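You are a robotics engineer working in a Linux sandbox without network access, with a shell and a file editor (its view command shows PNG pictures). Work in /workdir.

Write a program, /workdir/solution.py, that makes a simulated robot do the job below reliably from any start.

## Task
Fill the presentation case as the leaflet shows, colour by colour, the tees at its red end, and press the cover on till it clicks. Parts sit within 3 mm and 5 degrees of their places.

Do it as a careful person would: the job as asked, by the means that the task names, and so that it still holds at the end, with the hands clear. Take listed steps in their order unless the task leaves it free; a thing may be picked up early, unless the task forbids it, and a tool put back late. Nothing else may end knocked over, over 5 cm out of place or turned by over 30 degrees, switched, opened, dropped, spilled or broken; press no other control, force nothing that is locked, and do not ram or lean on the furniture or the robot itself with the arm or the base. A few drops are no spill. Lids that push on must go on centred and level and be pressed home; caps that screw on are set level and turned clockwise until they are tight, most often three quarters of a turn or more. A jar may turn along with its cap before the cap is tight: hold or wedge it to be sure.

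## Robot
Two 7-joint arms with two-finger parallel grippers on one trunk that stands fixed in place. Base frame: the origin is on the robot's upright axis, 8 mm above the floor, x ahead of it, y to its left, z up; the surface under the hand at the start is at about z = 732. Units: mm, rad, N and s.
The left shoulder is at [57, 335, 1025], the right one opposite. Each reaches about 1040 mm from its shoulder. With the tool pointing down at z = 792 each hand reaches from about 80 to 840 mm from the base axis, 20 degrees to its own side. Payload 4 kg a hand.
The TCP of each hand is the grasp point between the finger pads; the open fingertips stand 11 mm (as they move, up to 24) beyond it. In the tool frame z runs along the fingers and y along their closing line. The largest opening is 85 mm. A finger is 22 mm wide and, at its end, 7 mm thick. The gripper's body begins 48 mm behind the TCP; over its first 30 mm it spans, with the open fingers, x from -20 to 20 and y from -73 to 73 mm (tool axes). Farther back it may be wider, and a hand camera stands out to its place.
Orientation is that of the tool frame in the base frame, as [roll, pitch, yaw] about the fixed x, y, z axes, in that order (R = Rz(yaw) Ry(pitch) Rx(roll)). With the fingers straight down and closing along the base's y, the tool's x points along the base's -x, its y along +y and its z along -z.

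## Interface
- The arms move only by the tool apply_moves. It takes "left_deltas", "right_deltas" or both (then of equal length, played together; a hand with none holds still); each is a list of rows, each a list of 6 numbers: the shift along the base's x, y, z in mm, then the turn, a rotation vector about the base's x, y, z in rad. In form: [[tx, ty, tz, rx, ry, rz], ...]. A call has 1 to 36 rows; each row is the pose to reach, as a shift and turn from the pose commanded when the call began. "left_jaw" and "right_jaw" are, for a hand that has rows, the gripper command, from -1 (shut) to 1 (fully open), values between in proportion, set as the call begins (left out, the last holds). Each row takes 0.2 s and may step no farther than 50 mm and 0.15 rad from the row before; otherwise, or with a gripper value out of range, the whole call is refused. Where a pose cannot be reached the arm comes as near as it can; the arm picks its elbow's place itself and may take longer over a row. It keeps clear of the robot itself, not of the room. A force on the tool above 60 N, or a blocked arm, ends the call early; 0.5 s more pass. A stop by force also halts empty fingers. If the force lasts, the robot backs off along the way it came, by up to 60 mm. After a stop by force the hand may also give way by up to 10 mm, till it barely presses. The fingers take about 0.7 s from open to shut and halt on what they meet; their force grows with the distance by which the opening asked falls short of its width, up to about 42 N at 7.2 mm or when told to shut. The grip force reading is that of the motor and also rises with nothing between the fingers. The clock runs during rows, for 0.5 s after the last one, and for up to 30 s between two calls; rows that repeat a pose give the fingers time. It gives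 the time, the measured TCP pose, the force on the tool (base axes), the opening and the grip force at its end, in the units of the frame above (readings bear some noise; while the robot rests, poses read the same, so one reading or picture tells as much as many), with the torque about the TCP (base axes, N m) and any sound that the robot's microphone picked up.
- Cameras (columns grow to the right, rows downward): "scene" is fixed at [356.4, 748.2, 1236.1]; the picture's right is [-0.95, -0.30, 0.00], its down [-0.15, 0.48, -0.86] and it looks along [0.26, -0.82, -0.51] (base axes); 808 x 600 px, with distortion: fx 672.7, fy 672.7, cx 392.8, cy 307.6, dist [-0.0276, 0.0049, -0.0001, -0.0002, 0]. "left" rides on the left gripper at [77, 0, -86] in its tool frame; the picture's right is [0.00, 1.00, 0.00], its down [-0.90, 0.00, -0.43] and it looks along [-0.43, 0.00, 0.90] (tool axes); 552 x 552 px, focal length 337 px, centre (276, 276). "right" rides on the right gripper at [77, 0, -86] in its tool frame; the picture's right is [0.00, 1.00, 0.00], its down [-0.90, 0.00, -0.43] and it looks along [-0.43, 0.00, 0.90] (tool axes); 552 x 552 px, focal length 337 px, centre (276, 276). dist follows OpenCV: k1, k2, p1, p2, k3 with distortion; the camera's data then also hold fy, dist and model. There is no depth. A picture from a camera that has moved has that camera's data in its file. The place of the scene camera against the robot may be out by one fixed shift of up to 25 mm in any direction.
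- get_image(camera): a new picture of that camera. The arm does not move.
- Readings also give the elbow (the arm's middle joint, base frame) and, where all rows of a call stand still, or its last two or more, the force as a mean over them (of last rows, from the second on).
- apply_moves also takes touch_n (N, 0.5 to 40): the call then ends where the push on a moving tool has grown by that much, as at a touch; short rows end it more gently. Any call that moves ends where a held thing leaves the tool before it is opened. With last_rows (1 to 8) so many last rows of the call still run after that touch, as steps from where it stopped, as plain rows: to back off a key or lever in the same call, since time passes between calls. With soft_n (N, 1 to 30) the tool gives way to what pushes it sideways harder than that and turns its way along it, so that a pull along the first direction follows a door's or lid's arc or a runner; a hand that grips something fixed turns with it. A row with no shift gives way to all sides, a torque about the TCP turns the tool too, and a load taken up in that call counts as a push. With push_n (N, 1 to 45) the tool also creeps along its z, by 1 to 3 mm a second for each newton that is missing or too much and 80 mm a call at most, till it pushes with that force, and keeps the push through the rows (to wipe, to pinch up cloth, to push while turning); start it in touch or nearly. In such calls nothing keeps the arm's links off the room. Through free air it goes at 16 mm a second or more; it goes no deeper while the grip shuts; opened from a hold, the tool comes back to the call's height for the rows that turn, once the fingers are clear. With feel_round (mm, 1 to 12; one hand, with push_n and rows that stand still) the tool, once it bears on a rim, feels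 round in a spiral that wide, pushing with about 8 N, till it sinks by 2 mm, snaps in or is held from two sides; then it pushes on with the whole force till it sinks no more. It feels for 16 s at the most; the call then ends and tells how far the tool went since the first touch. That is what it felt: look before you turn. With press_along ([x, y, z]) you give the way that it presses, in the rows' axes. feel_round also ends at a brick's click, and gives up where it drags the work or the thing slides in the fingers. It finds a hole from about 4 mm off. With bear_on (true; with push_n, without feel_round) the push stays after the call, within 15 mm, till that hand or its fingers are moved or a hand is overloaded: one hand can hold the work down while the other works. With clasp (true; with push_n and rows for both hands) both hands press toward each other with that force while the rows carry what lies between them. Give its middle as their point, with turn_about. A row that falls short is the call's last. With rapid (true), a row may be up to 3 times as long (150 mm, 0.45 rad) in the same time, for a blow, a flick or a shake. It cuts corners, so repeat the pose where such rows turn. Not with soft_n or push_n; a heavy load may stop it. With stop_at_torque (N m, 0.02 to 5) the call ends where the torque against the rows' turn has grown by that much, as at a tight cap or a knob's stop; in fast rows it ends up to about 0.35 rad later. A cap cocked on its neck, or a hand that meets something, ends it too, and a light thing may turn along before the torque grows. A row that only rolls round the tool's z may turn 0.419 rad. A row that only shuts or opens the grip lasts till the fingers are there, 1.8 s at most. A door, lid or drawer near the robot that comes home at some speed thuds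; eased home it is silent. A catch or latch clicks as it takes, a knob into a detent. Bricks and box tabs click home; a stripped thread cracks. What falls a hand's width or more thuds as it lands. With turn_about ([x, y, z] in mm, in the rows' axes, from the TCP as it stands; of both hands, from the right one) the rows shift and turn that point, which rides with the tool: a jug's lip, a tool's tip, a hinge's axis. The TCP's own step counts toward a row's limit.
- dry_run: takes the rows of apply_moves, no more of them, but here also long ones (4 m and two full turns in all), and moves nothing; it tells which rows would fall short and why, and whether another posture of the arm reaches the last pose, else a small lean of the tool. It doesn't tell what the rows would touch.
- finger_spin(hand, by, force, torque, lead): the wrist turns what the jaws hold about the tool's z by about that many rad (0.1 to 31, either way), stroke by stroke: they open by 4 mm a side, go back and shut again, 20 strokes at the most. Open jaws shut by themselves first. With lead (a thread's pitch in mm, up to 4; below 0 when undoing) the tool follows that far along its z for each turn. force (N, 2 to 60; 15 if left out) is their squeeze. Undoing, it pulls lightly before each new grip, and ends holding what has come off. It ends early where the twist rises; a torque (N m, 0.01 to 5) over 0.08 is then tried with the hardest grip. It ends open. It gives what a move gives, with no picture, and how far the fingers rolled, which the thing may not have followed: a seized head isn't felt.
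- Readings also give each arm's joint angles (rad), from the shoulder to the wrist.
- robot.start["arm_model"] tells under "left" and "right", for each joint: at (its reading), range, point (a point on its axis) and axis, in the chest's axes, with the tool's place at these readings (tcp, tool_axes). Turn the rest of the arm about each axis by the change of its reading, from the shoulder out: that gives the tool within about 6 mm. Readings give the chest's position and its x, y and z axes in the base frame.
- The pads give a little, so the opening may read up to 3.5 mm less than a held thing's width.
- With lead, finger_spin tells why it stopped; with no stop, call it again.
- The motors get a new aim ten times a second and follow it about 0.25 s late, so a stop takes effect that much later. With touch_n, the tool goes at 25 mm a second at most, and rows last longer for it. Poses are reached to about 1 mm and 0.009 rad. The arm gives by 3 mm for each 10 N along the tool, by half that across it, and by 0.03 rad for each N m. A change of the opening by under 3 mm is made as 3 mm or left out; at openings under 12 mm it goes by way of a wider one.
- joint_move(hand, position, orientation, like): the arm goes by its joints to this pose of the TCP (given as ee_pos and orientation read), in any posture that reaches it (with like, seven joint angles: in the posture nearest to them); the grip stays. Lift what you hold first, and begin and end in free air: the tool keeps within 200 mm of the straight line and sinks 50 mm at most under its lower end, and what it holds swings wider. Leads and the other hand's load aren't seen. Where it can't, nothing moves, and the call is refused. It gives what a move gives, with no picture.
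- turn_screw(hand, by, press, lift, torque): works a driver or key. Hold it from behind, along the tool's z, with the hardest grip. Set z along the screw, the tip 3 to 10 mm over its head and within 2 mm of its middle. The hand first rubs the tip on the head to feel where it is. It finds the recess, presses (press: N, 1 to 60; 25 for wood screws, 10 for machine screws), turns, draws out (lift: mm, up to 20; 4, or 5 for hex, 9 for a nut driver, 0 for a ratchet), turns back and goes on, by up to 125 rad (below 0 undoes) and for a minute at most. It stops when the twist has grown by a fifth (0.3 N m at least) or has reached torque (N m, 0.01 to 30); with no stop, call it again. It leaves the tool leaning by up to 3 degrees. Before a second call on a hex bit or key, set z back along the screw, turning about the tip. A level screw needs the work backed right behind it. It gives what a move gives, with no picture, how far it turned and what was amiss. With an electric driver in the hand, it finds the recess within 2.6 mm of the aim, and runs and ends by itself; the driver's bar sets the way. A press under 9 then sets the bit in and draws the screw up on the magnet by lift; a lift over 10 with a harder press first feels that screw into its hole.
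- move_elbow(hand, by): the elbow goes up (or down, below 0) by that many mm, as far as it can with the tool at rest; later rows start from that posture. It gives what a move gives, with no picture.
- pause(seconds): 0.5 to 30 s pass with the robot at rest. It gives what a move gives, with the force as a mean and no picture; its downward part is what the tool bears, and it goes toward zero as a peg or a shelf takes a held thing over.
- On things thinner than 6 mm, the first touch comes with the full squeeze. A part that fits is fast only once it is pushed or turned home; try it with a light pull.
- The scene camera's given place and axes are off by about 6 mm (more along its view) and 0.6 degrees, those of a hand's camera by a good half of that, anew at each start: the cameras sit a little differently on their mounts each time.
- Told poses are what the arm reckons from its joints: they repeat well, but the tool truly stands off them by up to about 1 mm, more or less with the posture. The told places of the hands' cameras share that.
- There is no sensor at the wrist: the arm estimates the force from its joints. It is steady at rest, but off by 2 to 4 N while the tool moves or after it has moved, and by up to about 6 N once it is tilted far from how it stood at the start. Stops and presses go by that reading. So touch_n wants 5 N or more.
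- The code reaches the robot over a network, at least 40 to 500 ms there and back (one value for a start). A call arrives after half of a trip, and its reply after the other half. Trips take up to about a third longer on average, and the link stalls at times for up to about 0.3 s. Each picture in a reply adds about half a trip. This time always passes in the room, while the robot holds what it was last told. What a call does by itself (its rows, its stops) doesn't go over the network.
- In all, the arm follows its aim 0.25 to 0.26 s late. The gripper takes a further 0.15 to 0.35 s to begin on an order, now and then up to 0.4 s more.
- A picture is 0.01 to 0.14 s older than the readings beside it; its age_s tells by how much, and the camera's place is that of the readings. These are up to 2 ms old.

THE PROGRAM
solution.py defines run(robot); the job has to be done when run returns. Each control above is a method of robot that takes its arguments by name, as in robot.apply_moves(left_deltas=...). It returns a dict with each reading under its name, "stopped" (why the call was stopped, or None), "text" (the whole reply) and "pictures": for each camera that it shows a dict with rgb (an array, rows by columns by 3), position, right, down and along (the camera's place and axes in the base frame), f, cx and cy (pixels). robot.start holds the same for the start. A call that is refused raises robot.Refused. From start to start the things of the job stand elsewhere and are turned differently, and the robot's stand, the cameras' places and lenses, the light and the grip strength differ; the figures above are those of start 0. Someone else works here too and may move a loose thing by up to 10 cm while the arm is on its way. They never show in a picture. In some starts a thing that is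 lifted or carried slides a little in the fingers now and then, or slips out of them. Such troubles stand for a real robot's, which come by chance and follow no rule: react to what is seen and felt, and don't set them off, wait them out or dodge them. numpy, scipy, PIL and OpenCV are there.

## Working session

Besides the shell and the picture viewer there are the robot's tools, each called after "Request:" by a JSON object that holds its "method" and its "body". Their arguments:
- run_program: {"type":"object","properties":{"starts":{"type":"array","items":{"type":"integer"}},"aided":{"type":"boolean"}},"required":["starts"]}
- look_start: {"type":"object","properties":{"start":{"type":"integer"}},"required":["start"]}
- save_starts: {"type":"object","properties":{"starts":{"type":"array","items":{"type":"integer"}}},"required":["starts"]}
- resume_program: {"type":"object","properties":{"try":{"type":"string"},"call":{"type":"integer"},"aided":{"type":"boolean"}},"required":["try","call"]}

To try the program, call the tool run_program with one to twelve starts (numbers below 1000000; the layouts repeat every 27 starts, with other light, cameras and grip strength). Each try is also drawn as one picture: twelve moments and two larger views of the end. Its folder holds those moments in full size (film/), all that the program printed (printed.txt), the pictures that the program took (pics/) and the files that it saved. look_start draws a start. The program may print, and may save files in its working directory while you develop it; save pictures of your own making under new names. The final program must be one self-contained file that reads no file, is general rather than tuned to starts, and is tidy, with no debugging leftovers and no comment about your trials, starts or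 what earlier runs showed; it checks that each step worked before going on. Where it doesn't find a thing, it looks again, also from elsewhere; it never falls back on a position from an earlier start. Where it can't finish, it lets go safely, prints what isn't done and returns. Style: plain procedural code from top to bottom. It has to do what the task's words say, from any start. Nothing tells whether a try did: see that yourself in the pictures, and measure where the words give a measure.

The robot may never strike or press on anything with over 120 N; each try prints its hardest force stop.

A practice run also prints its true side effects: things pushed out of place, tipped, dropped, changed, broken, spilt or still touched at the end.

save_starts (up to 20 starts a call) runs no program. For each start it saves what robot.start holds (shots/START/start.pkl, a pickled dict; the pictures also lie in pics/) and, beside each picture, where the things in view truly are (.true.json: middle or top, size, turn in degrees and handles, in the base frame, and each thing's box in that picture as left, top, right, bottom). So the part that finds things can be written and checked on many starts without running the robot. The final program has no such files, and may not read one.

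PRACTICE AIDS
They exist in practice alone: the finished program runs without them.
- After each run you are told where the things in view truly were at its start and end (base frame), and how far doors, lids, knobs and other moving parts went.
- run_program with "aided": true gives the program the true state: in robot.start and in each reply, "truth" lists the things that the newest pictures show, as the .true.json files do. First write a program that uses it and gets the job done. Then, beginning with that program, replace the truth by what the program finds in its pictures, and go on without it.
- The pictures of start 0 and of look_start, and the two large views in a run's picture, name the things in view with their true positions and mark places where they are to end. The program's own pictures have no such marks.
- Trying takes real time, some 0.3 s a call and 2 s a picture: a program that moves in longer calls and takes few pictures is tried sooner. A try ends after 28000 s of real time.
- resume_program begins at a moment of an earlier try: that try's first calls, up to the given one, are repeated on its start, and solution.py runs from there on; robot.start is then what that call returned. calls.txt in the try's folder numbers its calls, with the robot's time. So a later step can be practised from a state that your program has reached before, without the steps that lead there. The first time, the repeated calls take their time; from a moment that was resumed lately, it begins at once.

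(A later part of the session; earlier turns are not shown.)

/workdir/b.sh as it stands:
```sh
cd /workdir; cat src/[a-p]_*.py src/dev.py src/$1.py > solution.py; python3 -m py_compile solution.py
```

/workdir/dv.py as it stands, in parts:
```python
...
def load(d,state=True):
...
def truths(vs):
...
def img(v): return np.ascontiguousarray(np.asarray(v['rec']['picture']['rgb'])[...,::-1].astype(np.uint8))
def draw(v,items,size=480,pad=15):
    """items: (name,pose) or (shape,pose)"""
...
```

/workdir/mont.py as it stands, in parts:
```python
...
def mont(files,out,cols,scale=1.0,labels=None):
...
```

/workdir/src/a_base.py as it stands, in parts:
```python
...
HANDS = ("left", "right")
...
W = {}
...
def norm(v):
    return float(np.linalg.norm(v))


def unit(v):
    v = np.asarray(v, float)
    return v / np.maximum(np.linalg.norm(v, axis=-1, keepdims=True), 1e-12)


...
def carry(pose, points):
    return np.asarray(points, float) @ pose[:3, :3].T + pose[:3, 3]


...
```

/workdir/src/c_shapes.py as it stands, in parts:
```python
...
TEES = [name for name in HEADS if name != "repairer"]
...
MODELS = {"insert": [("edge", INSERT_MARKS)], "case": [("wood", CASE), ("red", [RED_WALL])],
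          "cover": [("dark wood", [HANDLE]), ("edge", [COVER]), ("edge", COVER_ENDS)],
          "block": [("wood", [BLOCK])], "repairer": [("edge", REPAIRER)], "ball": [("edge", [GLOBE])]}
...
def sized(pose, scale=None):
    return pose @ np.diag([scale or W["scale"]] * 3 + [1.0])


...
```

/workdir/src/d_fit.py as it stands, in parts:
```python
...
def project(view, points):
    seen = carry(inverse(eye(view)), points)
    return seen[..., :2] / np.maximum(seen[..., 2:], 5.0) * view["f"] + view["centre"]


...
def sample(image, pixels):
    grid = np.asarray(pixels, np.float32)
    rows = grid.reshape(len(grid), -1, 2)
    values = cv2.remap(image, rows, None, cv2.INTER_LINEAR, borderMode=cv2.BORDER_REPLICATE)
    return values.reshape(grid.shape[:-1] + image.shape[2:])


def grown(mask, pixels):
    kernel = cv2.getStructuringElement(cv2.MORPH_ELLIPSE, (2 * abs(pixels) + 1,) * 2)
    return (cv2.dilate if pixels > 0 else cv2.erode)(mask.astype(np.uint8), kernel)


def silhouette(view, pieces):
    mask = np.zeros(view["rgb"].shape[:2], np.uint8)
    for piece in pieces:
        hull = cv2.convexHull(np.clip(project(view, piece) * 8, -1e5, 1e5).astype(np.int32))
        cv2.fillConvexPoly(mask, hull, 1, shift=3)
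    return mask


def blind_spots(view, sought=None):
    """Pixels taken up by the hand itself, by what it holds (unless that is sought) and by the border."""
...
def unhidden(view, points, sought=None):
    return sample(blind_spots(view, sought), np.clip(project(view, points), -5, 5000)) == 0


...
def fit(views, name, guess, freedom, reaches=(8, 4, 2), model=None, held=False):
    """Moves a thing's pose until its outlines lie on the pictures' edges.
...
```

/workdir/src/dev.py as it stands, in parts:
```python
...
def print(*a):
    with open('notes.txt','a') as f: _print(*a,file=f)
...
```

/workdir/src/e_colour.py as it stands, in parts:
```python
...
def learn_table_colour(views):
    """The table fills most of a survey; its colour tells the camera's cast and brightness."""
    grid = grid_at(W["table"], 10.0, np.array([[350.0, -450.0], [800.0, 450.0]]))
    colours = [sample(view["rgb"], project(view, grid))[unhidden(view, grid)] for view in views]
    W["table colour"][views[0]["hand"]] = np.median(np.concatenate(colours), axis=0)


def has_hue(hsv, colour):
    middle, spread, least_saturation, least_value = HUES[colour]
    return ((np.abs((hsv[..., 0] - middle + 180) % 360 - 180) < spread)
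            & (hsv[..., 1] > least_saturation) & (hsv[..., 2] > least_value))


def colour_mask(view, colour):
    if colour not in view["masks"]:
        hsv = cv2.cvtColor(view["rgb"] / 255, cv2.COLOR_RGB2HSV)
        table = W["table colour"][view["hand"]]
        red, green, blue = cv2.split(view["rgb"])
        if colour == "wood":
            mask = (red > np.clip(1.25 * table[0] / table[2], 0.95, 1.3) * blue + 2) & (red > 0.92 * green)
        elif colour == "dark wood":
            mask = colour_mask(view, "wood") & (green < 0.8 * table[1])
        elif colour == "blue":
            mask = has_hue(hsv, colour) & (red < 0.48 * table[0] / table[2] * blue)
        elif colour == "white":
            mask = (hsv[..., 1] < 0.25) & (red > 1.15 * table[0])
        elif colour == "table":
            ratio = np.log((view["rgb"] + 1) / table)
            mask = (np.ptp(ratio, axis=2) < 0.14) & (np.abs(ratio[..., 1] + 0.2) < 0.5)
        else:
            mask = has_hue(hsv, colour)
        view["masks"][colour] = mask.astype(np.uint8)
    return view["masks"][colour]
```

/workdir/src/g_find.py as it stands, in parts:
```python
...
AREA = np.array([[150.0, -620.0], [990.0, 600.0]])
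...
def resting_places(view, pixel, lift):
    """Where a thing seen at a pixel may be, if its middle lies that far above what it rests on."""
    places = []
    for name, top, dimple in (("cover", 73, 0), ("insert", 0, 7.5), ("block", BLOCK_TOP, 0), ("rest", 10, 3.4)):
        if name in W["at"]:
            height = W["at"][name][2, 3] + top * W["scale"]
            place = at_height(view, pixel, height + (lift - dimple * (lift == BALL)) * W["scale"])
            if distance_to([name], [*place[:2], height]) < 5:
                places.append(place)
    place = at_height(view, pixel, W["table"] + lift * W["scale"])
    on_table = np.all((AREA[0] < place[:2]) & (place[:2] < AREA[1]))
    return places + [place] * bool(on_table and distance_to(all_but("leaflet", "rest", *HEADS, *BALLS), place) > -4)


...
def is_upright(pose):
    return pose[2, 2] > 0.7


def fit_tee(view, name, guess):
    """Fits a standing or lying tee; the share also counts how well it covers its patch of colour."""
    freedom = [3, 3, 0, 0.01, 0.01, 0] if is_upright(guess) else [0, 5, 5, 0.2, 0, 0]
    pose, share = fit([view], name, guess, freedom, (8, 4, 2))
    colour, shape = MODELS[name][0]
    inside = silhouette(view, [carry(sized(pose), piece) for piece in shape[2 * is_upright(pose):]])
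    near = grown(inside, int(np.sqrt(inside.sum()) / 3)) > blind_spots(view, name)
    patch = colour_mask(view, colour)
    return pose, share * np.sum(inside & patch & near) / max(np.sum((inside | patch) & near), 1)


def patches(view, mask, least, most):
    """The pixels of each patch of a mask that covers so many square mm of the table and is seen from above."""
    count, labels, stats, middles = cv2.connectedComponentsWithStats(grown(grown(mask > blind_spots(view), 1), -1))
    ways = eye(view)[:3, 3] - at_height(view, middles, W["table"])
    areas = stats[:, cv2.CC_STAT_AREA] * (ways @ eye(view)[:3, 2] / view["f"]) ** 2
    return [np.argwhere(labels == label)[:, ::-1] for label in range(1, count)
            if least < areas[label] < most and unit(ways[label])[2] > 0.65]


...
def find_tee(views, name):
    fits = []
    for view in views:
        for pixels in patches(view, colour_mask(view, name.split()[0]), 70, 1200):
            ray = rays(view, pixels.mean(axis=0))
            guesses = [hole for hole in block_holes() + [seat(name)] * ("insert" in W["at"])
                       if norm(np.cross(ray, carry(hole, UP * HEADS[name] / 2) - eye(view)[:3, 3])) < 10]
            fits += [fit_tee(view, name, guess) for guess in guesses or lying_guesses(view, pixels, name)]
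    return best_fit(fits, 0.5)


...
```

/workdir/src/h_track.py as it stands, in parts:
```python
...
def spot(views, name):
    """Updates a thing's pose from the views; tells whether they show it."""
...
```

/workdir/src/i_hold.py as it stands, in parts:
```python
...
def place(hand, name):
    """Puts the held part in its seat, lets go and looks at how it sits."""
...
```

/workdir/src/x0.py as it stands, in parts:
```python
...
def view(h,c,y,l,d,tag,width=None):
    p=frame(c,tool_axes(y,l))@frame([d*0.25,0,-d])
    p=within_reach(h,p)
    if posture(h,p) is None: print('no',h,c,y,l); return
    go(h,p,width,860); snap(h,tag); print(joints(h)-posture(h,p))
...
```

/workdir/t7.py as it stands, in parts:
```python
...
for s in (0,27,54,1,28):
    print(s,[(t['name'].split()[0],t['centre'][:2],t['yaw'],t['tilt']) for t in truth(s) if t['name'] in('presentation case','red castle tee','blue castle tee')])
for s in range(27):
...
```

```bash
cd /workdir && cat dv.py sv.py lg.py tr.py mont.py; ls runs; nproc; free -g
```

```text
from solution import *
from mont import mont
import types,glob,json,time
def load(d,state=True):
    s=int(d.split('start')[1]); 
    st=pickle.load(open(f'shots/0/start.pkl','rb')); init(types.SimpleNamespace(start=st))
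    V=pickle.load(open(d+'/views.pkl','rb')); S=pickle.load(open(d+'/state.pkl','rb'))
    if state: W.update(S)
    vs=[]
    for r in V:
        v=_make_view0(r['hand'],r['picture'],r['width'],r['tool']); v['held']=r['held']; v['rec']=r; vs.append(v)
    return vs
import solution; _make_view0=solution._make_view
def truths(vs):
    T={}
    for v in vs:
        t=v['rec']['truth'] or []
        if isinstance(t,dict): t=t.get('things',[])
        for x in t:
            k=x['name']
            if 'ball' in k and 'rest' not in k:
                for j in range(3):
                    if k+str(j) not in T or norm(np.array(T[k+str(j)]['centre'])-x['centre'])<20: k=k+str(j);break
            T[k]=x
    return T
def img(v): return np.ascontiguousarray(np.asarray(v['rec']['picture']['rgb'])[...,::-1].astype(np.uint8))
def draw(v,items,size=480,pad=15):
    """items: (name,pose) or (shape,pose)"""
    items=[(s,P) for n,P in items for s in ([m[1] for m in MODELS[n]] if isinstance(n,str) else [n])]
    px=np.concatenate([project(v,carry(sized(P),p)) for s,P in items for p in s]); lo=np.maximum(px.min(0)-pad,0); hi=np.minimum(px.max(0)+pad,552); k=size/max((hi-lo).max(),10)
    im=cv2.warpAffine(img(v),np.array([[k,0,-lo[0]*k],[0,k,-lo[1]*k]]),(size,size),flags=cv2.INTER_CUBIC)
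    for s,P in items:
        p,n=outline(v,s,sized(P),blind_spots(v,'cover') if not v['held'] else blind_spots(v,v['held'].get(v['hand'],[None])[0]))
        if len(p):
          for q in (project(v,carry(sized(P),p))-lo)*k: cv2.circle(im,(int(round(q[0])),int(round(q[1]))),1,(0,255,0),-1)
    return im

_c={}
def at_call(d,c,after=0):
    if d not in _c: _c[d]=(load('runs/'+d),pickle.load(open('runs/'+d+'/snap.pkl','rb')))
    vs,SN=_c[d]; v=min(vs,key=lambda v:abs(v['rec']['call']-c)); W.update(copy.deepcopy(SN.get(v['rec']['call'] if not after else after,{}))); v['masks']={}; return v

def sd(v,shape,P,e):
    o=[]
    for p in shape:
        px=project(v,carry(P,p)); h=px[cv2.convexHull(px.astype(np.float32),returnPoints=False)[:,0]]
        n=unit((np.roll(h,-1,0)-h)[:,::-1]*[1,-1]); o.append((e@n.T-np.sum(n*h,1)).max(1))
    return np.min(o,0)
def frozen(v):
    v=dict(v); v['told']=eye(v); v['st']=dict(scale=W['scale'],at=dict(W['at'])); v['st']['table colour']=W['table colour']; return v
def shapefit(items,name,f,x0,sig,free,reaches=(6,4,3,2)):
    """items: (frozen view,pose)"""
    W['mount']={h:np.full(6,1e-9) for h in HANDS}; n=len(x0); x0=np.r_[x0,np.zeros(6*len(items))]; sig=np.r_[sig,np.tile(free,len(items))]; y=np.zeros(len(x0))
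    for r in reaches:
        M=[]; x=x0+y*sig
        for i,(v,P) in enumerate(items):
            W.update(v['st'])
            for k,mod in enumerate(f(x[:n])):
                M+=[(i,k,m) for m in match_outlines([v],name,[mod],lambda _:sized(nudged(P,x[n+6*i:])),r)[0] if len(m[1])]
        def res(y):
            x=x0+y*sig; F=f(x[:n])
            return np.r_[softened(np.concatenate([sd(m[0],F[k][1],sized(nudged(items[i][1],x[n+6*i:]),m[0]['st']['scale']),m[3]) for i,k,m in M]),r/4),y]
        s=least_squares(res,y,max_nfev=10); y=s.x
    x=x0+y*sig; print('rms',np.std(s.fun)); return x[:n],x[n:].reshape(-1,6)*[1,1,1,1e3,1e3,1e3]
# sv.py run  call[:name,...] ...   overlay of views
from dv import *
import sys
ims=[];lab=[]
for a in sys.argv[1:]:
    if 'start' in a: vs=load('runs/'+a); SN=pickle.load(open('runs/'+a+'/snap.pkl','rb')); print([(v['rec']['call'],v['hand'][0]) for v in vs] if len(sys.argv)==2 else '',end=''); continue
    c,*ns=a.split(':'); c=int(c); v=min(vs,key=lambda v:abs(v['rec']['call']-c)); c=v['rec']['call']; W.update(SN.get(c,{}))
    it=[]
    for n in (ns[0].split(',') if ns else []):
        n=n.replace('_',' '); h=holder(n)
        if h: it.append((kind(n),(v['tool'] if h==v['hand'] else None)@W['held'][h][1]))
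        elif n in W['at']: it.append((kind(n),W['at'][n]))
    ims.append(draw(v,it,552,int(ns[1]) if len(ns)>1 else 600) if it else img(v)); lab.append(c)
if ims: mont(ims,'tmp/a.png',min(4,len(ims)),0.72 if len(ims)>3 else 1,lab)
import pickle,sys,numpy as np
np.set_printoptions(precision=1,suppress=True,linewidth=200)
L=pickle.load(open(sys.argv[1]+'/log.pkl','rb'))
for n,name,a,r in L:
    if int(sys.argv[2])<=n<=int(sys.argv[3]):
        if name=='get_image': print(n,'img',a['camera']); continue
        h=a.get('hand') or ('left' if 'left_deltas' in a else 'right'); d=a.get(h+'_deltas',[[0]*6])
        print(n,r['t'],h[0],name if name!='apply_moves' else '',len(d),np.array(d[-1][:3]),{k:round(v,2) if isinstance(v,float) else v for k,v in a.items() if 'deltas' not in k and k not in('like','position','orientation')},r[h+'_ee_pos'],'F',r[h+'_contact_force'],'w',r[h+'_grip_width'],r[h+'_grip_force'],r['stopped'] or '')
import json,pickle,numpy as np
def truth(s):
    out={}
    for c in ['scene','left','right']:
        for t in json.load(open(f'shots/{s}/pics/000_{c}.true.json'))['things']:
            out[(t['name'],tuple(t['centre']))]=t
    return list(out.values())
import sys,cv2,numpy as np
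def mont(files,out,cols,scale=1.0,labels=None):
    ims=[cv2.imread(f) if isinstance(f,str) else f for f in files]
    ims=[cv2.resize(i,None,fx=scale,fy=scale,interpolation=cv2.INTER_AREA if scale<1 else cv2.INTER_CUBIC) for i in ims]
    h=max(i.shape[0] for i in ims);w=max(i.shape[1] for i in ims)
    rows=(len(ims)+cols-1)//cols
    M=np.zeros((rows*h,cols*w,3),np.uint8)
    for k,i in enumerate(ims):
        i=i.copy()
        if labels: cv2.putText(i,str(labels[k]),(5,20),0,0.7,(0,255,255),2)
        M[k//cols*h:k//cols*h+i.shape[0],k%cols*w:k%cols*w+i.shape[1]]=i
    cv2.imwrite(out,M)
003_start0
004_start0
005_start0
006_start0
007_start0
008_start0
009_start1
009_start2
009_start3
009_start4
010_start9
011_start9
012_start9
013_start0
013_start4
014_start0
015_start0
2
               total        used        free      shared  buff/cache   available
Mem:               3           0           3           0           0           3
Swap:              0           0           0
```

View /workdir/start0/pics/000_scene.png

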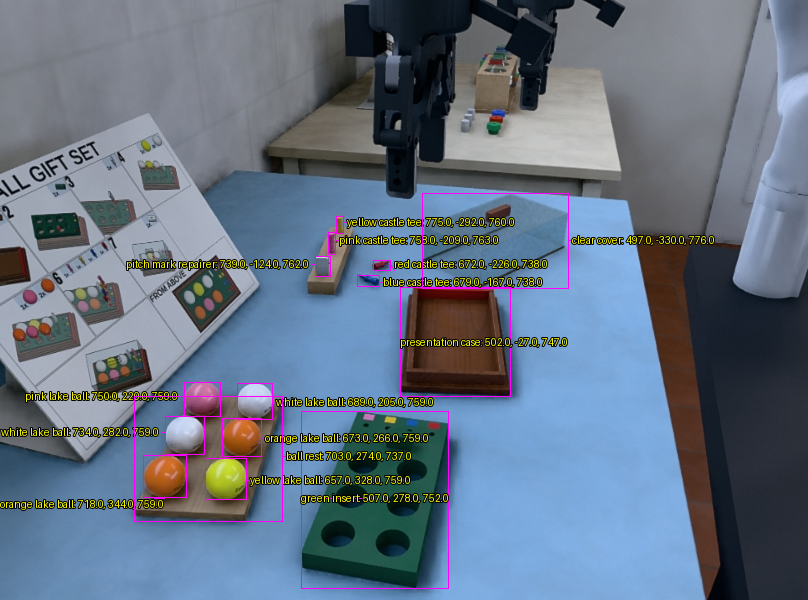

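```bash
cd /workdir && cat > t10.py <<'E'
from dv import *
import sys
ims=[]
for d in sys.argv[1:]:
    vs=load(d); T=truths(vs[:5]); W['table colour']={}; learn_table_colour(vs[:2]); learn_table_colour(vs[2:4]); W['held']={}
    t=T['blue castle tee']; c=np.array(t['centre'])
    for v in vs[:4]:
        if not unhidden(v,c[None])[0]: continue
        p=project(v,c).astype(int); x,y=np.clip(p,25,526)
        a=img(v)[y-25:y+25,x-25:x+25]; tab=W['table colour'][v['hand']]
        r=v['rgb'][...,0]/v['rgb'][...,2]/(tab[0]/tab[2])
        m=colour_mask(v,'blue')[y-25:y+25,x-25:x+25]*255
        hm=has_hue(cv2.cvtColor(v['rgb']/255,cv2.COLOR_RGB2HSV),'blue')[y-25:y+25,x-25:x+25]*255
        print(d,v['hand'],tab,v['rgb'][p[1],p[0]],[len(q) for q in patches(v,colour_mask(v,'blue'),70,1200)])
        ims.append(np.vstack([a,np.dstack([m,hm,m*0]).astype(np.uint8),np.dstack([np.clip(r[y-25:y+25,x-25:x+25]*255,0,255)]*3).astype(np.uint8)]))
mont(ims,'tmp/a.png',10,3)
E
python3 t10.py runs/009* runs/010* runs/013_start0
```

```text
runs/009_start1 right [128.8  133.66 169.92] [ 21.95  70.37 153.3 ] [159]
runs/009_start1 right [128.8  133.66 169.92] [ 60.02 111.52 210.17] [305]
runs/009_start2 right [170.81 181.94 211.76] [ 24.67  80.38 154.52] [399]
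runs/009_start2 left [156.02 160.51 202.3 ] [ 82.17 121.81 216.07] [366]
runs/009_start3 right [ 96.32 129.99 157.48] [ 72.1  110.39 142.82] [120]
runs/009_start3 right [ 96.32 129.99 157.48] [ 45.6   78.96 105.78] [403]
runs/009_start4 right [ 92.17 107.38 141.96] [ 40.49  78.57 151.93] [143]
runs/009_start4 right [ 92.17 107.38 141.96] [ 30.16  71.11 145.86] [312]
runs/010_start9 right [ 97.11 115.86 151.68] [19.03 32.67 75.56] []
runs/010_start9 right [ 97.11 115.86 151.68] [12.58 32.37 81.55] [53]
runs/013_start0 right [117.52 169.69 210.78] [ 18.25  81.23 178.28] [102]
runs/013_start0 right [117.52 169.69 210.78] [ 32.83 100.54 207.58] [258]
```

View /workdir/tmp/a.png

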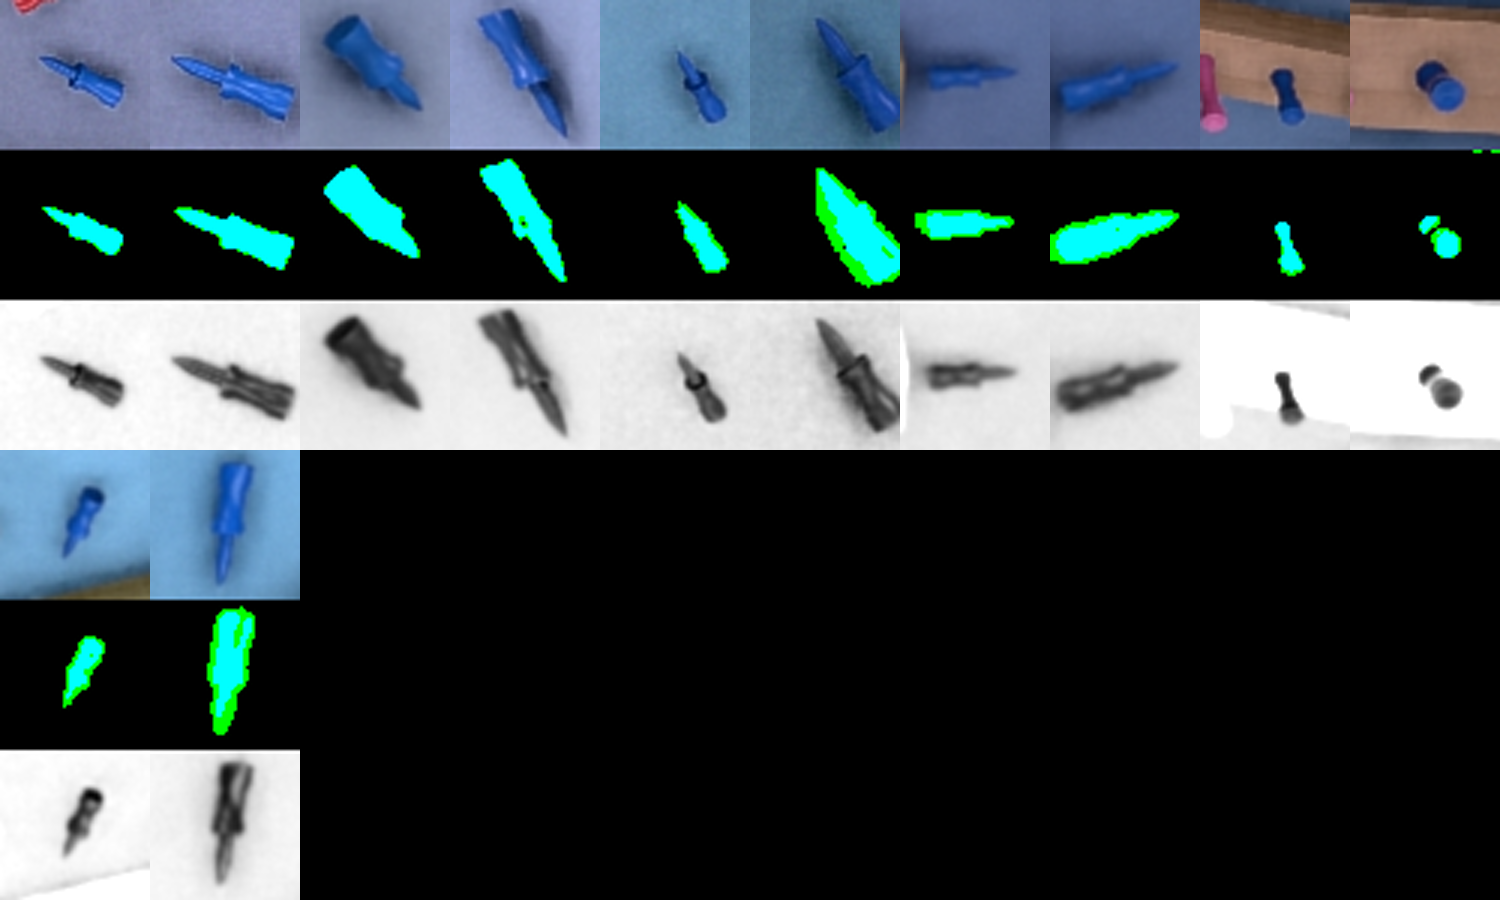

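```bash
cd /workdir && python3 - <<'E'
import re
p='src/e_colour.py'; s=open(p).read()
s=s.replace("""            mask = has_hue(hsv, colour) & (red < 0.48 * table[0] / table[2] * blue)
""","""            redness = red / (blue + 1) * table[2] / table[0]
            mask = grown(has_hue(hsv, colour) & (redness < 0.48), 2) & (redness < 0.62)
""")
open(p,'w').write(s)
p='src/g_find.py'; s=open(p).read()
s=s.replace('name.split()[0]), 70, 1200)','name.split()[0]), 50, 1200)')
open(p,'w').write(s)
E
sh b.sh x5; python3 t8.py runs/009* runs/010* runs/013*
```

```text
runs/009_start1 [True, True, ('leaf', [842.0, -26.0], -5)] 8.1 [590.  50.]
runs/009_start2 [True, True, ('cover', 9, 0), ('leaf', [846.0, 127.0], -10)] 8.8 [355. -90.]
runs/009_start3 [True, True, ('leaf', [842.0, 10.0], 5), ('blue tee', 9, 0)] 7.4 [365.  75.]
runs/009_start4 [True, True, ('leaf', [870.0, -96.0], 0)] 10.4 [370.  25.]
runs/010_start9 [True, True, ('leaf', [858.0, 182.0], -5), ('blue tee', None)] 8.8 [390.  30.]
runs/013_start0 [True, True, ('leaf', [838.0, 124.0], 0)] 9.8 [670.  50.]
runs/013_start4 [True, True, ('leaf', [870.0, -96.0], 0)] 10.6 [370.  25.]
```

```bash
cd /workdir && cat > t10.py <<'E'
from dv import *
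import sys,solution
ims=[];lab=[]
f0=solution.fit_tee
def ft(v,n,g):
    r=f0(v,n,g); sh=fit([v],n,r[0],[.1,.1,.1,0,0,0],(2,))[1]; print(n,v['rec']['call'],is_upright(g),round(r[1],2),round(sh,2)); 
    if n=='blue tee': ims.append(draw(v,[(n,r[0])],300)); lab.append(round(r[1],2))
    return r
solution.fit_tee=ft
for d in sys.argv[1:]:
    vs=load(d); T=truths(vs[:5]); W['table colour']={}; learn_table_colour(vs[:2]); learn_table_colour(vs[2:4]); W['at']={}; W['held']={}
    m=W['mount']['left']; W['mount']={h:np.zeros(6) for h in HANDS}; W['mount']['left']=m;vs=vs[:4]
    W['table']=T['green insert']['foot_top_z'][0]; W['scale']=T['presentation case']['size'][0]/246
    for n in ['insert','case','block']+TEES: spot(vs,n)
mont(ims,'tmp/a.png',5,1,lab)
E
python3 t10.py runs/010_start9 runs/013_start0 runs/009_start3
```

```text
pink tee 3 False 0.0 0.0
pink tee 3 False 0.0 0.0
pink tee 3 False 0.0 0.0
pink tee 3 False 0.0 0.0
pink tee 3 False 0.0 0.0
pink tee 3 False 0.0 0.0
pink tee 3 False 0.39 0.6
pink tee 3 False 0.34 0.6
pink tee 5 False 0.12 0.51
pink tee 5 False 0.1 0.45
pink tee 5 False 0.06 0.41
pink tee 5 False 0.07 0.5
pink tee 5 True 0.9 1.0
pink tee 5 True 0.15 0.51
pink tee 5 False 0.12 0.21
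pink tee 5 False 0.16 0.26
pink tee 5 False 0.05 0.25
pink tee 5 False 0.03 0.13
pink tee 8 True 0.02 0.0
pink tee 10 False 0.04 0.16
pink tee 10 False 0.04 0.17
pink tee 10 False 0.0 0.0
pink tee 10 False 0.0 0.0
pink tee 10 False 0.07 0.14
pink tee 10 False 0.04 0.09
pink tee 10 False 0.04 0.17
pink tee 10 False 0.07 0.22
yellow tee 3 True 0.62 1.0
yellow tee 5 True 0.68 1.0
yellow tee 5 False 0.08 0.29
yellow tee 5 False 0.0 0.0
yellow tee 5 False 0.03 0.16
yellow tee 5 False 0.03 0.16
yellow tee 8 True 0.1 0.26
yellow tee 10 False 0.07 0.24
yellow tee 10 False 0.07 0.22
yellow tee 10 False 0.0 0.0
yellow tee 10 False 0.0 0.0
yellow tee 10 False 0.08 0.14
yellow tee 10 False 0.1 0.19
yellow tee 10 False 0.07 0.23
yellow tee 10 False 0.08 0.16
blue tee 5 True 0.44 0.84
blue tee 5 False 0.05 0.22
blue tee 5 False 0.04 0.18
blue tee 8 False 0.09 0.17
blue tee 8 False 0.1 0.16
blue tee 8 False 0.0 0.0
blue tee 8 False 0.0 0.0
blue tee 8 False 0.1 0.21
blue tee 8 False 0.06 0.1
blue tee 8 False 0.0 0.0
blue tee 8 False 0.0 0.0
blue tee 8 False 0.05 0.19
blue tee 8 False 0.05 0.0
blue tee 8 False 0.0 0.0
blue tee 8 False 0.0 0.0
blue tee 8 False 0.08 0.2
blue tee 8 False 0.11 0.22
blue tee 8 False 0.0 0.0
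blue tee 8 False 0.0 0.0
blue tee 8 False 0.13 0.29
blue tee 8 False 0.13 0.32
blue tee 8 False 0.0 0.0
blue tee 8 False 0.0 0.0
blue tee 8 False 0.11 0.19
blue tee 8 False 0.09 0.18
blue tee 8 False 0.0 0.0
blue tee 8 False 0.0 0.0
blue tee 8 True 0.27 0.55
blue tee 10 False 0.0 0.0
blue tee 10 False 0.09 0.25
blue tee 10 False 0.0 0.0
blue tee 10 False 0.0 0.0
blue tee 10 False 0.1 0.29
blue tee 10 False 0.11 0.33
blue tee 10 False 0.0 0.0
blue tee 10 False 0.0 0.0
red tee 3 False 0.13 0.44
red tee 3 False 0.11 0.4
red tee 5 False 0.14 0.53
red tee 5 False 0.15 0.5
red tee 5 False 0.19 0.35
red tee 5 False 0.16 0.33
red tee 5 True 0.81 1.0
red tee 5 False 0.21 0.5
red tee 5 False 0.25 0.64
red tee 8 True 0.15 0.46
red tee 10 False 0.09 0.25
red tee 10 False 0.1 0.28
red tee 10 False 0.0 0.0
red tee 10 False 0.0 0.0
red tee 10 False 0.14 0.36
red tee 10 False 0.11 0.32
red tee 10 False 0.31 0.74
red tee 10 False 0.26 0.59
pink tee 3 False 0.0 0.19
pink tee 3 False 0.0 0.41
pink tee 3 False 0.0 0.0
pink tee 3 False 0.0 0.0
pink tee 3 False 0.17 0.44
pink tee 3 False 0.16 0.47
pink tee 5 False 0.2 0.51
pink tee 5 False 0.18 0.48
pink tee 5 True 0.8 1.0
pink tee 5 False 0.08 0.2
pink tee 5 False 0.07 0.16
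pink tee 8 False 0.11 0.4
pink tee 8 False 0.0 0.0
pink tee 8 False 0.04 0.21
pink tee 8 False 0.05 0.23
pink tee 8 False 0.0 0.0
pink tee 8 False 0.0 0.0
pink tee 8 False 0.0 0.0
pink tee 8 False 0.0 0.0
pink tee 8 False 0.06 0.26
pink tee 8 False 0.05 0.25
pink tee 10 False 0.04 0.13
pink tee 10 False 0.03 0.12
pink tee 10 False 0.0 0.0
pink tee 10 False 0.0 0.0
pink tee 10 False 0.05 0.15
pink tee 10 False 0.05 0.11
pink tee 10 False 0.08 0.24
pink tee 10 False 0.1 0.35
pink tee 10 False 0.0 0.0
pink tee 10 False 0.0 0.15
yellow tee 3 False 0.12 0.55
yellow tee 3 False 0.07 0.35
yellow tee 3 False 0.0 0.0
yellow tee 3 False 0.0 0.0
yellow tee 5 True 0.84 1.0
yellow tee 5 False 0.04 0.15
yellow tee 5 False 0.1 0.0
yellow tee 5 False 0.01 0.11
yellow tee 5 False 0.02 0.11
yellow tee 8 False 0.03 0.26
yellow tee 8 False 0.03 0.25
yellow tee 10 False 0.08 0.14
yellow tee 10 False 0.1 0.16
yellow tee 10 False 0.07 0.2
yellow tee 10 False 0.08 0.24
blue tee 3 False 0.41 0.69
blue tee 3 False 0.69 0.9
blue tee 5 False 0.29 0.47
blue tee 5 False 0.61 0.75
blue tee 8 False 0.11 0.28
blue tee 8 False 0.1 0.34
blue tee 8 False 0.07 0.29
blue tee 8 False 0.08 0.25
blue tee 8 False 0.09 0.24
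blue tee 8 False 0.08 0.28
blue tee 8 False 0.07 0.16
blue tee 8 False 0.06 0.25
blue tee 8 False 0.06 0.25
blue tee 8 False 0.05 0.18
blue tee 8 False 0.08 0.35
blue tee 8 False 0.07 0.26
blue tee 10 False 0.08 0.23
blue tee 10 False 0.03 0.0
blue tee 10 False 0.0 0.0
blue tee 10 False 0.0 0.0
blue tee 10 False 0.04 0.21
blue tee 10 False 0.04 0.13
red tee 3 False 0.0 0.0
red tee 3 False 0.0 0.0
red tee 3 False 0.0 0.0
red tee 3 False 0.0 0.0
red tee 3 False 0.26 0.68
red tee 3 False 0.21 0.6
red tee 5 False 0.0 0.0
red tee 5 False 0.0 0.0
red tee 5 False 0.53 0.86
red tee 5 False 0.24 0.51
red tee 5 False 0.15 0.48
red tee 5 False 0.17 0.52
red tee 8 False 0.33 0.61
red tee 8 False 0.24 0.64
red tee 8 False 0.33 0.69
red tee 8 False 0.33 0.58
red tee 8 False 0.26 0.71
red tee 8 False 0.27 0.78
red tee 8 False 0.05 0.25
red tee 8 False 0.0 0.31
red tee 8 False 0.0 0.0
red tee 8 False 0.0 0.0
red tee 8 False 0.03 0.0
red tee 8 False 0.0 0.0
red tee 8 False 0.2 0.29
red tee 8 False 0.11 0.29
red tee 10 False 0.0 0.05
red tee 10 False 0.0 0.0
red tee 10 False 0.0 0.1
red tee 10 False 0.0 0.1
red tee 10 False 0.2 0.59
red tee 10 False 0.21 0.67
pink tee 3 False 0.02 0.0
pink tee 3 False 0.0 0.19
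pink tee 3 False 0.0 0.0
pink tee 3 False 0.0 0.0
pink tee 5 True 0.86 0.95
pink tee 5 False 0.09 0.4
pink tee 5 False 0.11 0.4
pink tee 5 False 0.04 0.1
pink tee 5 False 0.05 0.09
pink tee 8 False 0.05 0.2
pink tee 8 False 0.06 0.25
pink tee 10 False 0.16 0.33
pink tee 10 False 0.06 0.24
yellow tee 5 True 0.84 0.95
yellow tee 5 False 0.07 0.11
yellow tee 5 False 0.09 0.14
yellow tee 8 False 0.07 0.26
yellow tee 8 False 0.07 0.24
yellow tee 8 False 0.0 0.35
yellow tee 8 False 0.22 0.71
blue tee 3 False 0.5 0.76
blue tee 3 False 0.33 0.61
blue tee 5 False 0.21 0.52
blue tee 5 False 0.22 0.57
blue tee 5 False 0.58 0.76
blue tee 5 False 0.2 0.33
blue tee 8 False 0.11 0.3
blue tee 8 False 0.12 0.33
red tee 3 False 0.0 0.0
red tee 3 False 0.0 0.0
red tee 3 False 0.0 0.0
red tee 3 False 0.0 0.0
red tee 3 False 0.0 0.0
red tee 3 False 0.0 0.0
red tee 3 False 0.0 0.0
red tee 3 False 0.0 0.0
red tee 5 False 0.21 0.44
red tee 5 False 0.61 0.8
red tee 8 False 0.09 0.26
red tee 8 False 0.12 0.35
red tee 8 False 0.09 0.3
red tee 8 False 0.11 0.29
red tee 10 False 0.0 0.0
red tee 10 False 0.0 0.0
red tee 10 False 0.12 0.48
red tee 10 False 0.2 0.6
```

View /workdir/tmp/a.png

```text
read_image /workdir/tmp/a.png failed: ret.returncode=1, ret.stderr=b'convert: the picture is 1500x4200 pixels; each side may be at most 4096\n'
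```

```bash
cd /workdir && cat > t10.py <<'E'
from dv import *
import sys,solution
ims=[];lab=[]
f0=solution.fit_tee
def ft(v,n,g):
    r=f0(v,n,g)
    if r[1]>0.3 and r[1]<0.7:
        a=draw(v,[(n,r[0])],180,8); 
        v2=dict(v); v2['rec']={'picture':{'rgb':np.dstack([colour_mask(v,n.split()[0])*200]*3)}}
        ims.append(np.vstack([a,draw(v2,[(n,r[0])],180,8)])); lab.append(n[0]+str(round(r[1],2)))
    return r
solution.fit_tee=ft
for d in sys.argv[1:]:
    vs=load(d); T=truths(vs[:5]); W['table colour']={}; learn_table_colour(vs[:2]); learn_table_colour(vs[2:4]); W['at']={}; W['held']={}
    m=W['mount']['left']; W['mount']={h:np.zeros(6) for h in HANDS}; W['mount']['left']=m;vs=vs[:4]
    W['table']=T['green insert']['foot_top_z'][0]; W['scale']=T['presentation case']['size'][0]/246
    for n in ['insert','case','block']+TEES: spot(vs,n)
mont(ims[:27],'tmp/a.png',9,1,lab)
E
python3 t10.py runs/010_start9 runs/013_start0 runs/009_start3 runs/009_start4
```

```text
(no output)
```

View /workdir/tmp/a.png

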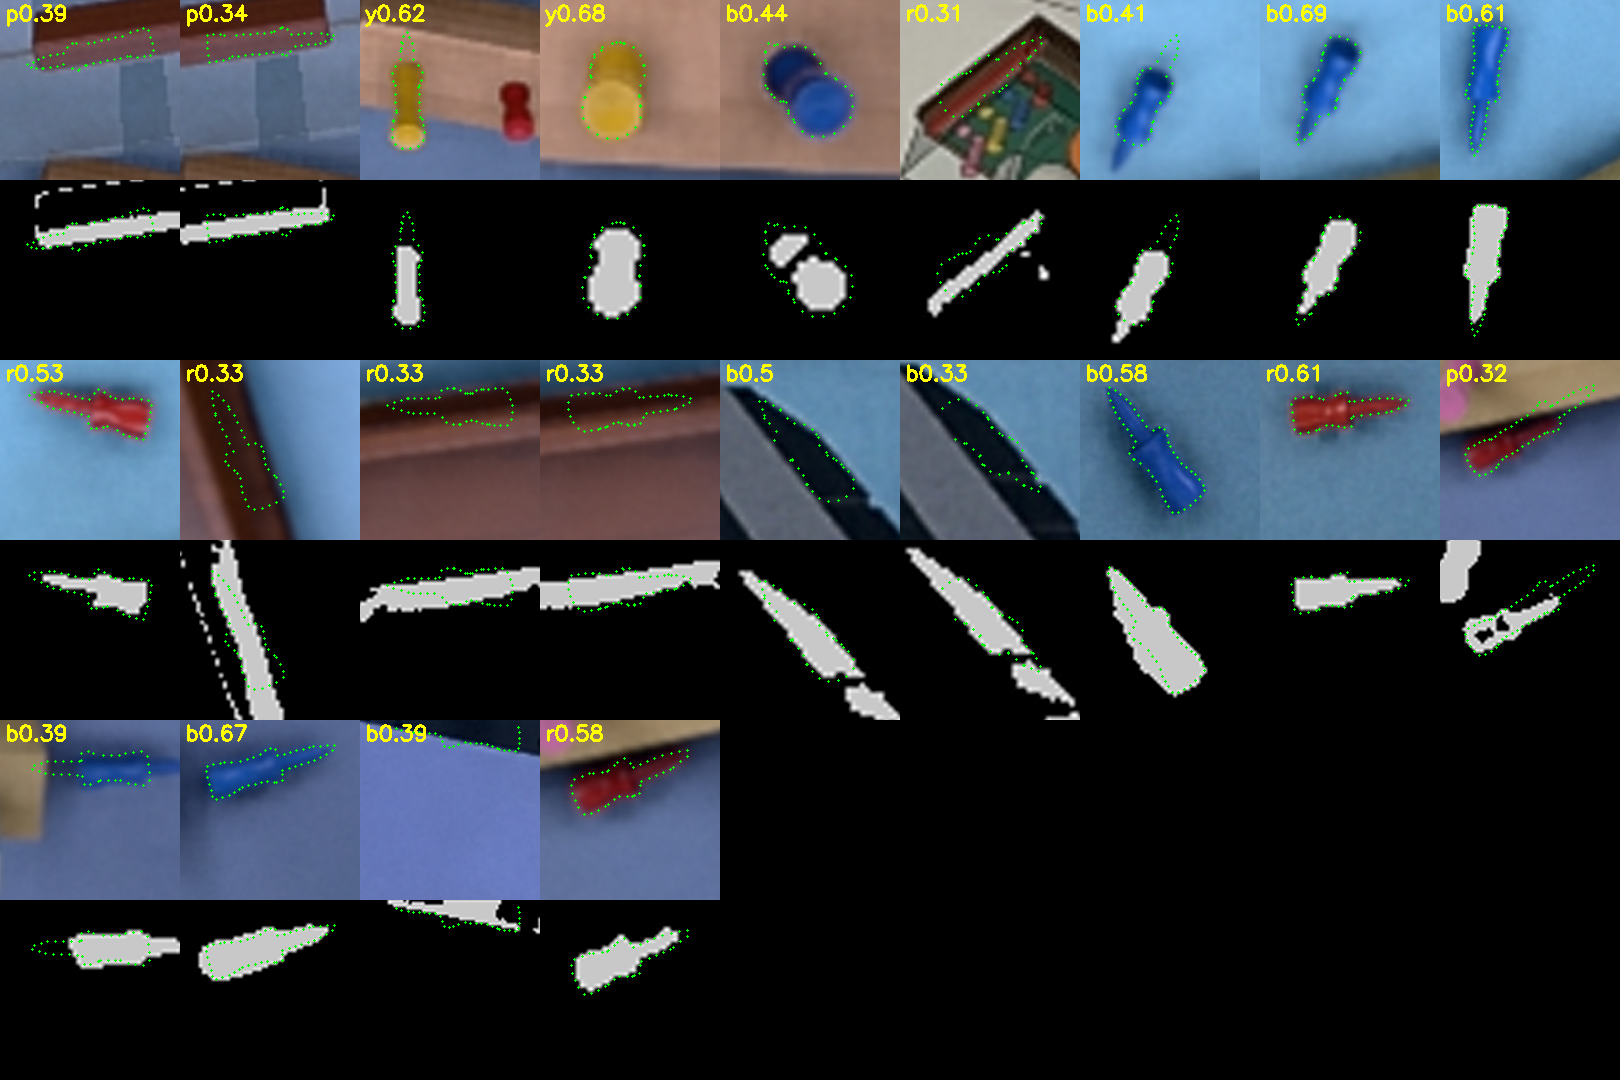

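```bash
cd /workdir && python3 - <<'E'
p='src/g_find.py'; s=open(p).read()
a=s.index('def fit_tee'); b=s.index('def patches')
s=s[:a]+'''def fit_tee(view, name, guess):
    """Fits a standing or lying tee; the share also counts how well it covers its patch of colour."""
    colour, shape = MODELS[name][0]
    shape = shape[2 * is_upright(guess):]
    freedom = [3, 3, 0, 0.01, 0.01, 0] if is_upright(guess) else [0, 5, 5, 0.2, 0, 0]
    pose = fit([view], name, guess, freedom, (8, 4), [(colour, shape)])[0]
    pose, share = fit([view], name, pose, freedom, (3, 2), [("edge", shape)])
    inside = silhouette(view, [carry(sized(pose), piece) for piece in shape])
    near = grown(inside, int(np.sqrt(inside.sum()) / 3) + 2) > blind_spots(view, name)
    inside, pixels = inside[near] > 0, view["rgb"][near]
    if inside.sum() < 30 or inside.all() or colour_mask(view, colour)[near][inside].mean() < 0.4:
        return pose, 0.0
    contrast = np.linalg.norm(unit(pixels) - unit(np.median(pixels[inside], axis=0)), axis=1)
    patch = contrast < 0.6 * np.median(contrast[~inside])
    return pose, share * np.sum(inside & patch) / np.sum(inside | patch)


'''+s[b:]
s=s.replace('''    on_table = np.all((AREA[0] < place[:2]) & (place[:2] < AREA[1]))
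''','''    on_table = sample(W["to edge"], [(place[1::-1] - AREA[0, ::-1]) / 5])[0] > 5
''')
open(p,'w').write(s)
E
sh b.sh x5; sed -i 's/r\[1\]<0.7/r[1]<0.8/' t10.py; python3 t10.py runs/010_start9 runs/013_start0 runs/009_start3 runs/009_start4 runs/009_start1 runs/009_start2
```

```text
Traceback (most recent call last):
  File "/workdir/t10.py", line 17, in <module>
    for n in ['insert','case','block']+TEES: spot(vs,n)
                                             ~~~~^^^^^^
  File "/workdir/solution.py", line 1189, in spot
    pose = find(views, name) if pose is None else pose
           ~~~~^^^^^^^^^^^^^
  File "/workdir/solution.py", line 1173, in find
    return find_tee(views, name)
  File "/workdir/solution.py", line 1046, in find_tee
    fits += [fit_tee(view, name, guess) for guess in guesses or lying_guesses(view, pixels, name)]
                                                                ~~~~~~~~~~~~~^^^^^^^^^^^^^^^^^^^^
  File "/workdir/solution.py", line 1033, in lying_guesses
    for place in resting_places(view, pixels.mean(axis=0), 6.0 if name in TEES else 3.5):
                 ~~~~~~~~~~~~~~^^^^^^^^^^^^^^^^^^^^^^^^^^^^^^^^^^^^^^^^^^^^^^^^^^^^^^^^^
  File "/workdir/solution.py", line 940, in resting_places
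    on_table = sample(W["to edge"], [(place[1::-1] - AREA[0, ::-1]) / 5])[0] > 5
                      ~^^^^^^^^^^^
KeyError: 'to edge'
```

View /workdir/tmp/a.png

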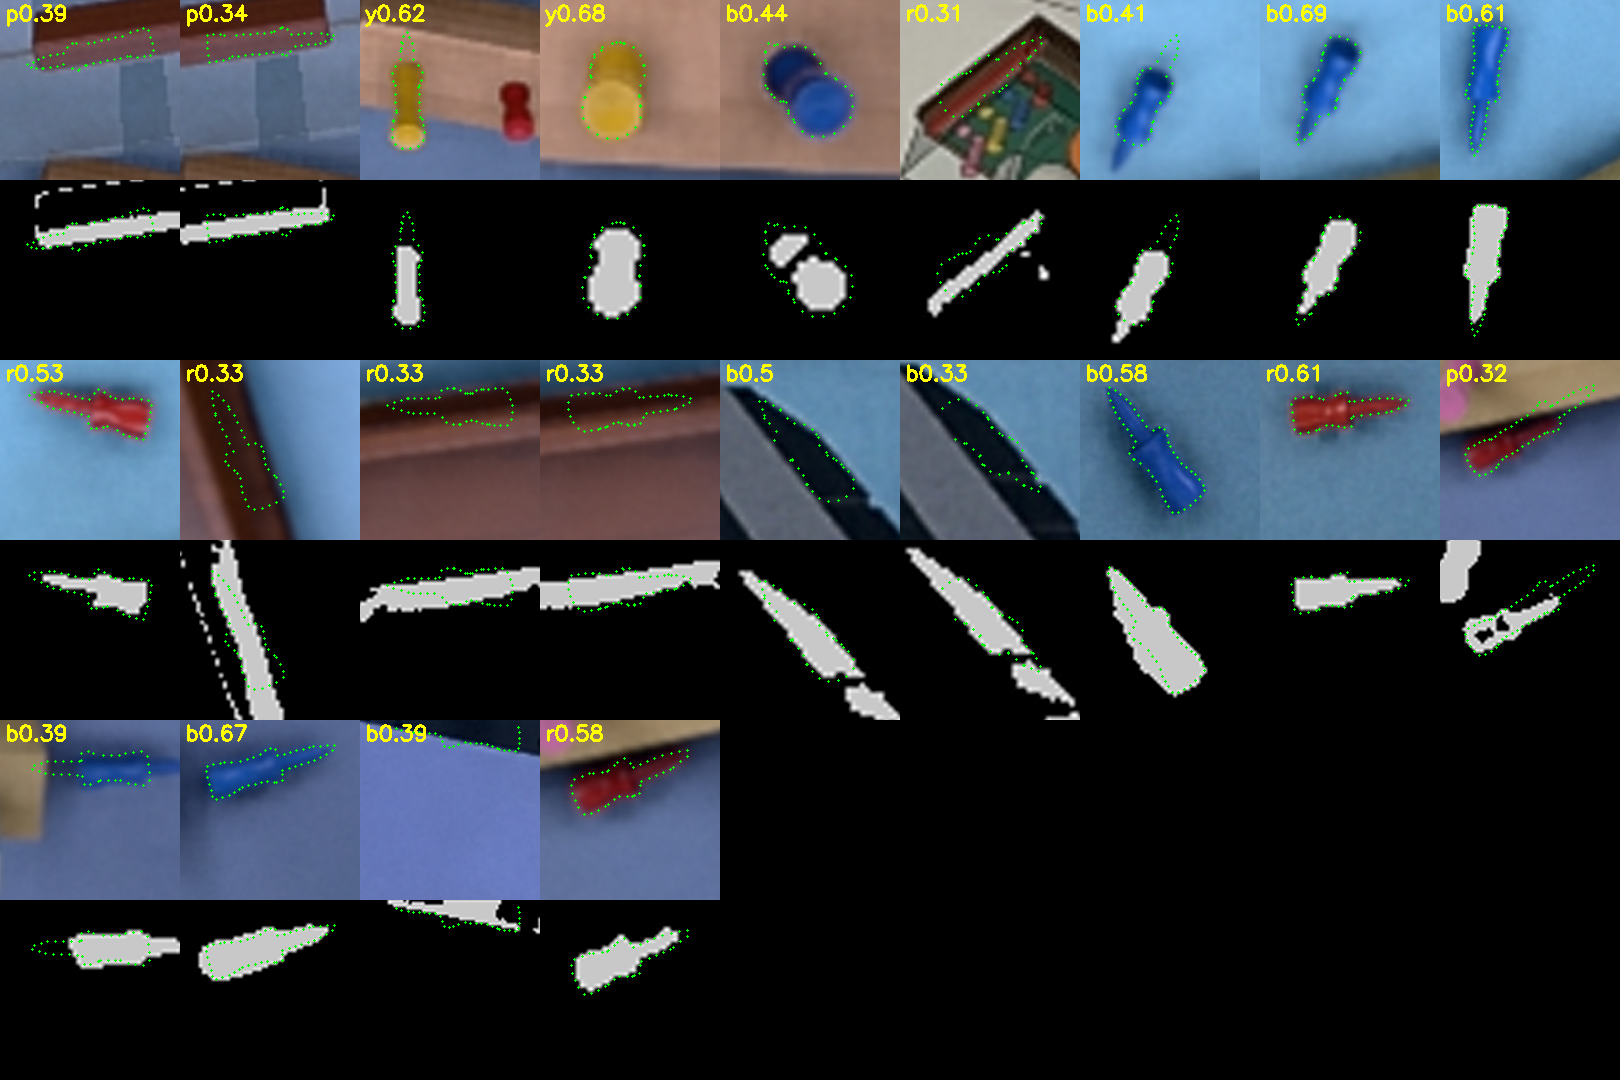

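```bash
cd /workdir && sed -i "s/    for n in \['insert','case','block'\]+TEES: spot(vs,n)/    map_table(vs); [spot(vs,n) for n in ['insert','case','block']+TEES]; ims.append(np.dstack([(W['to edge']>5)*255,(plan_view(vs,'table',grid_at(W['table'],5.))>0)*255,W['to edge']*0]).astype(np.uint8).transpose(1,0,2).copy()); lab.append('')/" t10.py; python3 t10.py runs/010_start9 runs/013_start0 runs/009_start3 runs/009_start4 runs/009_start1 runs/009_start2
```

```text
(no output)
```

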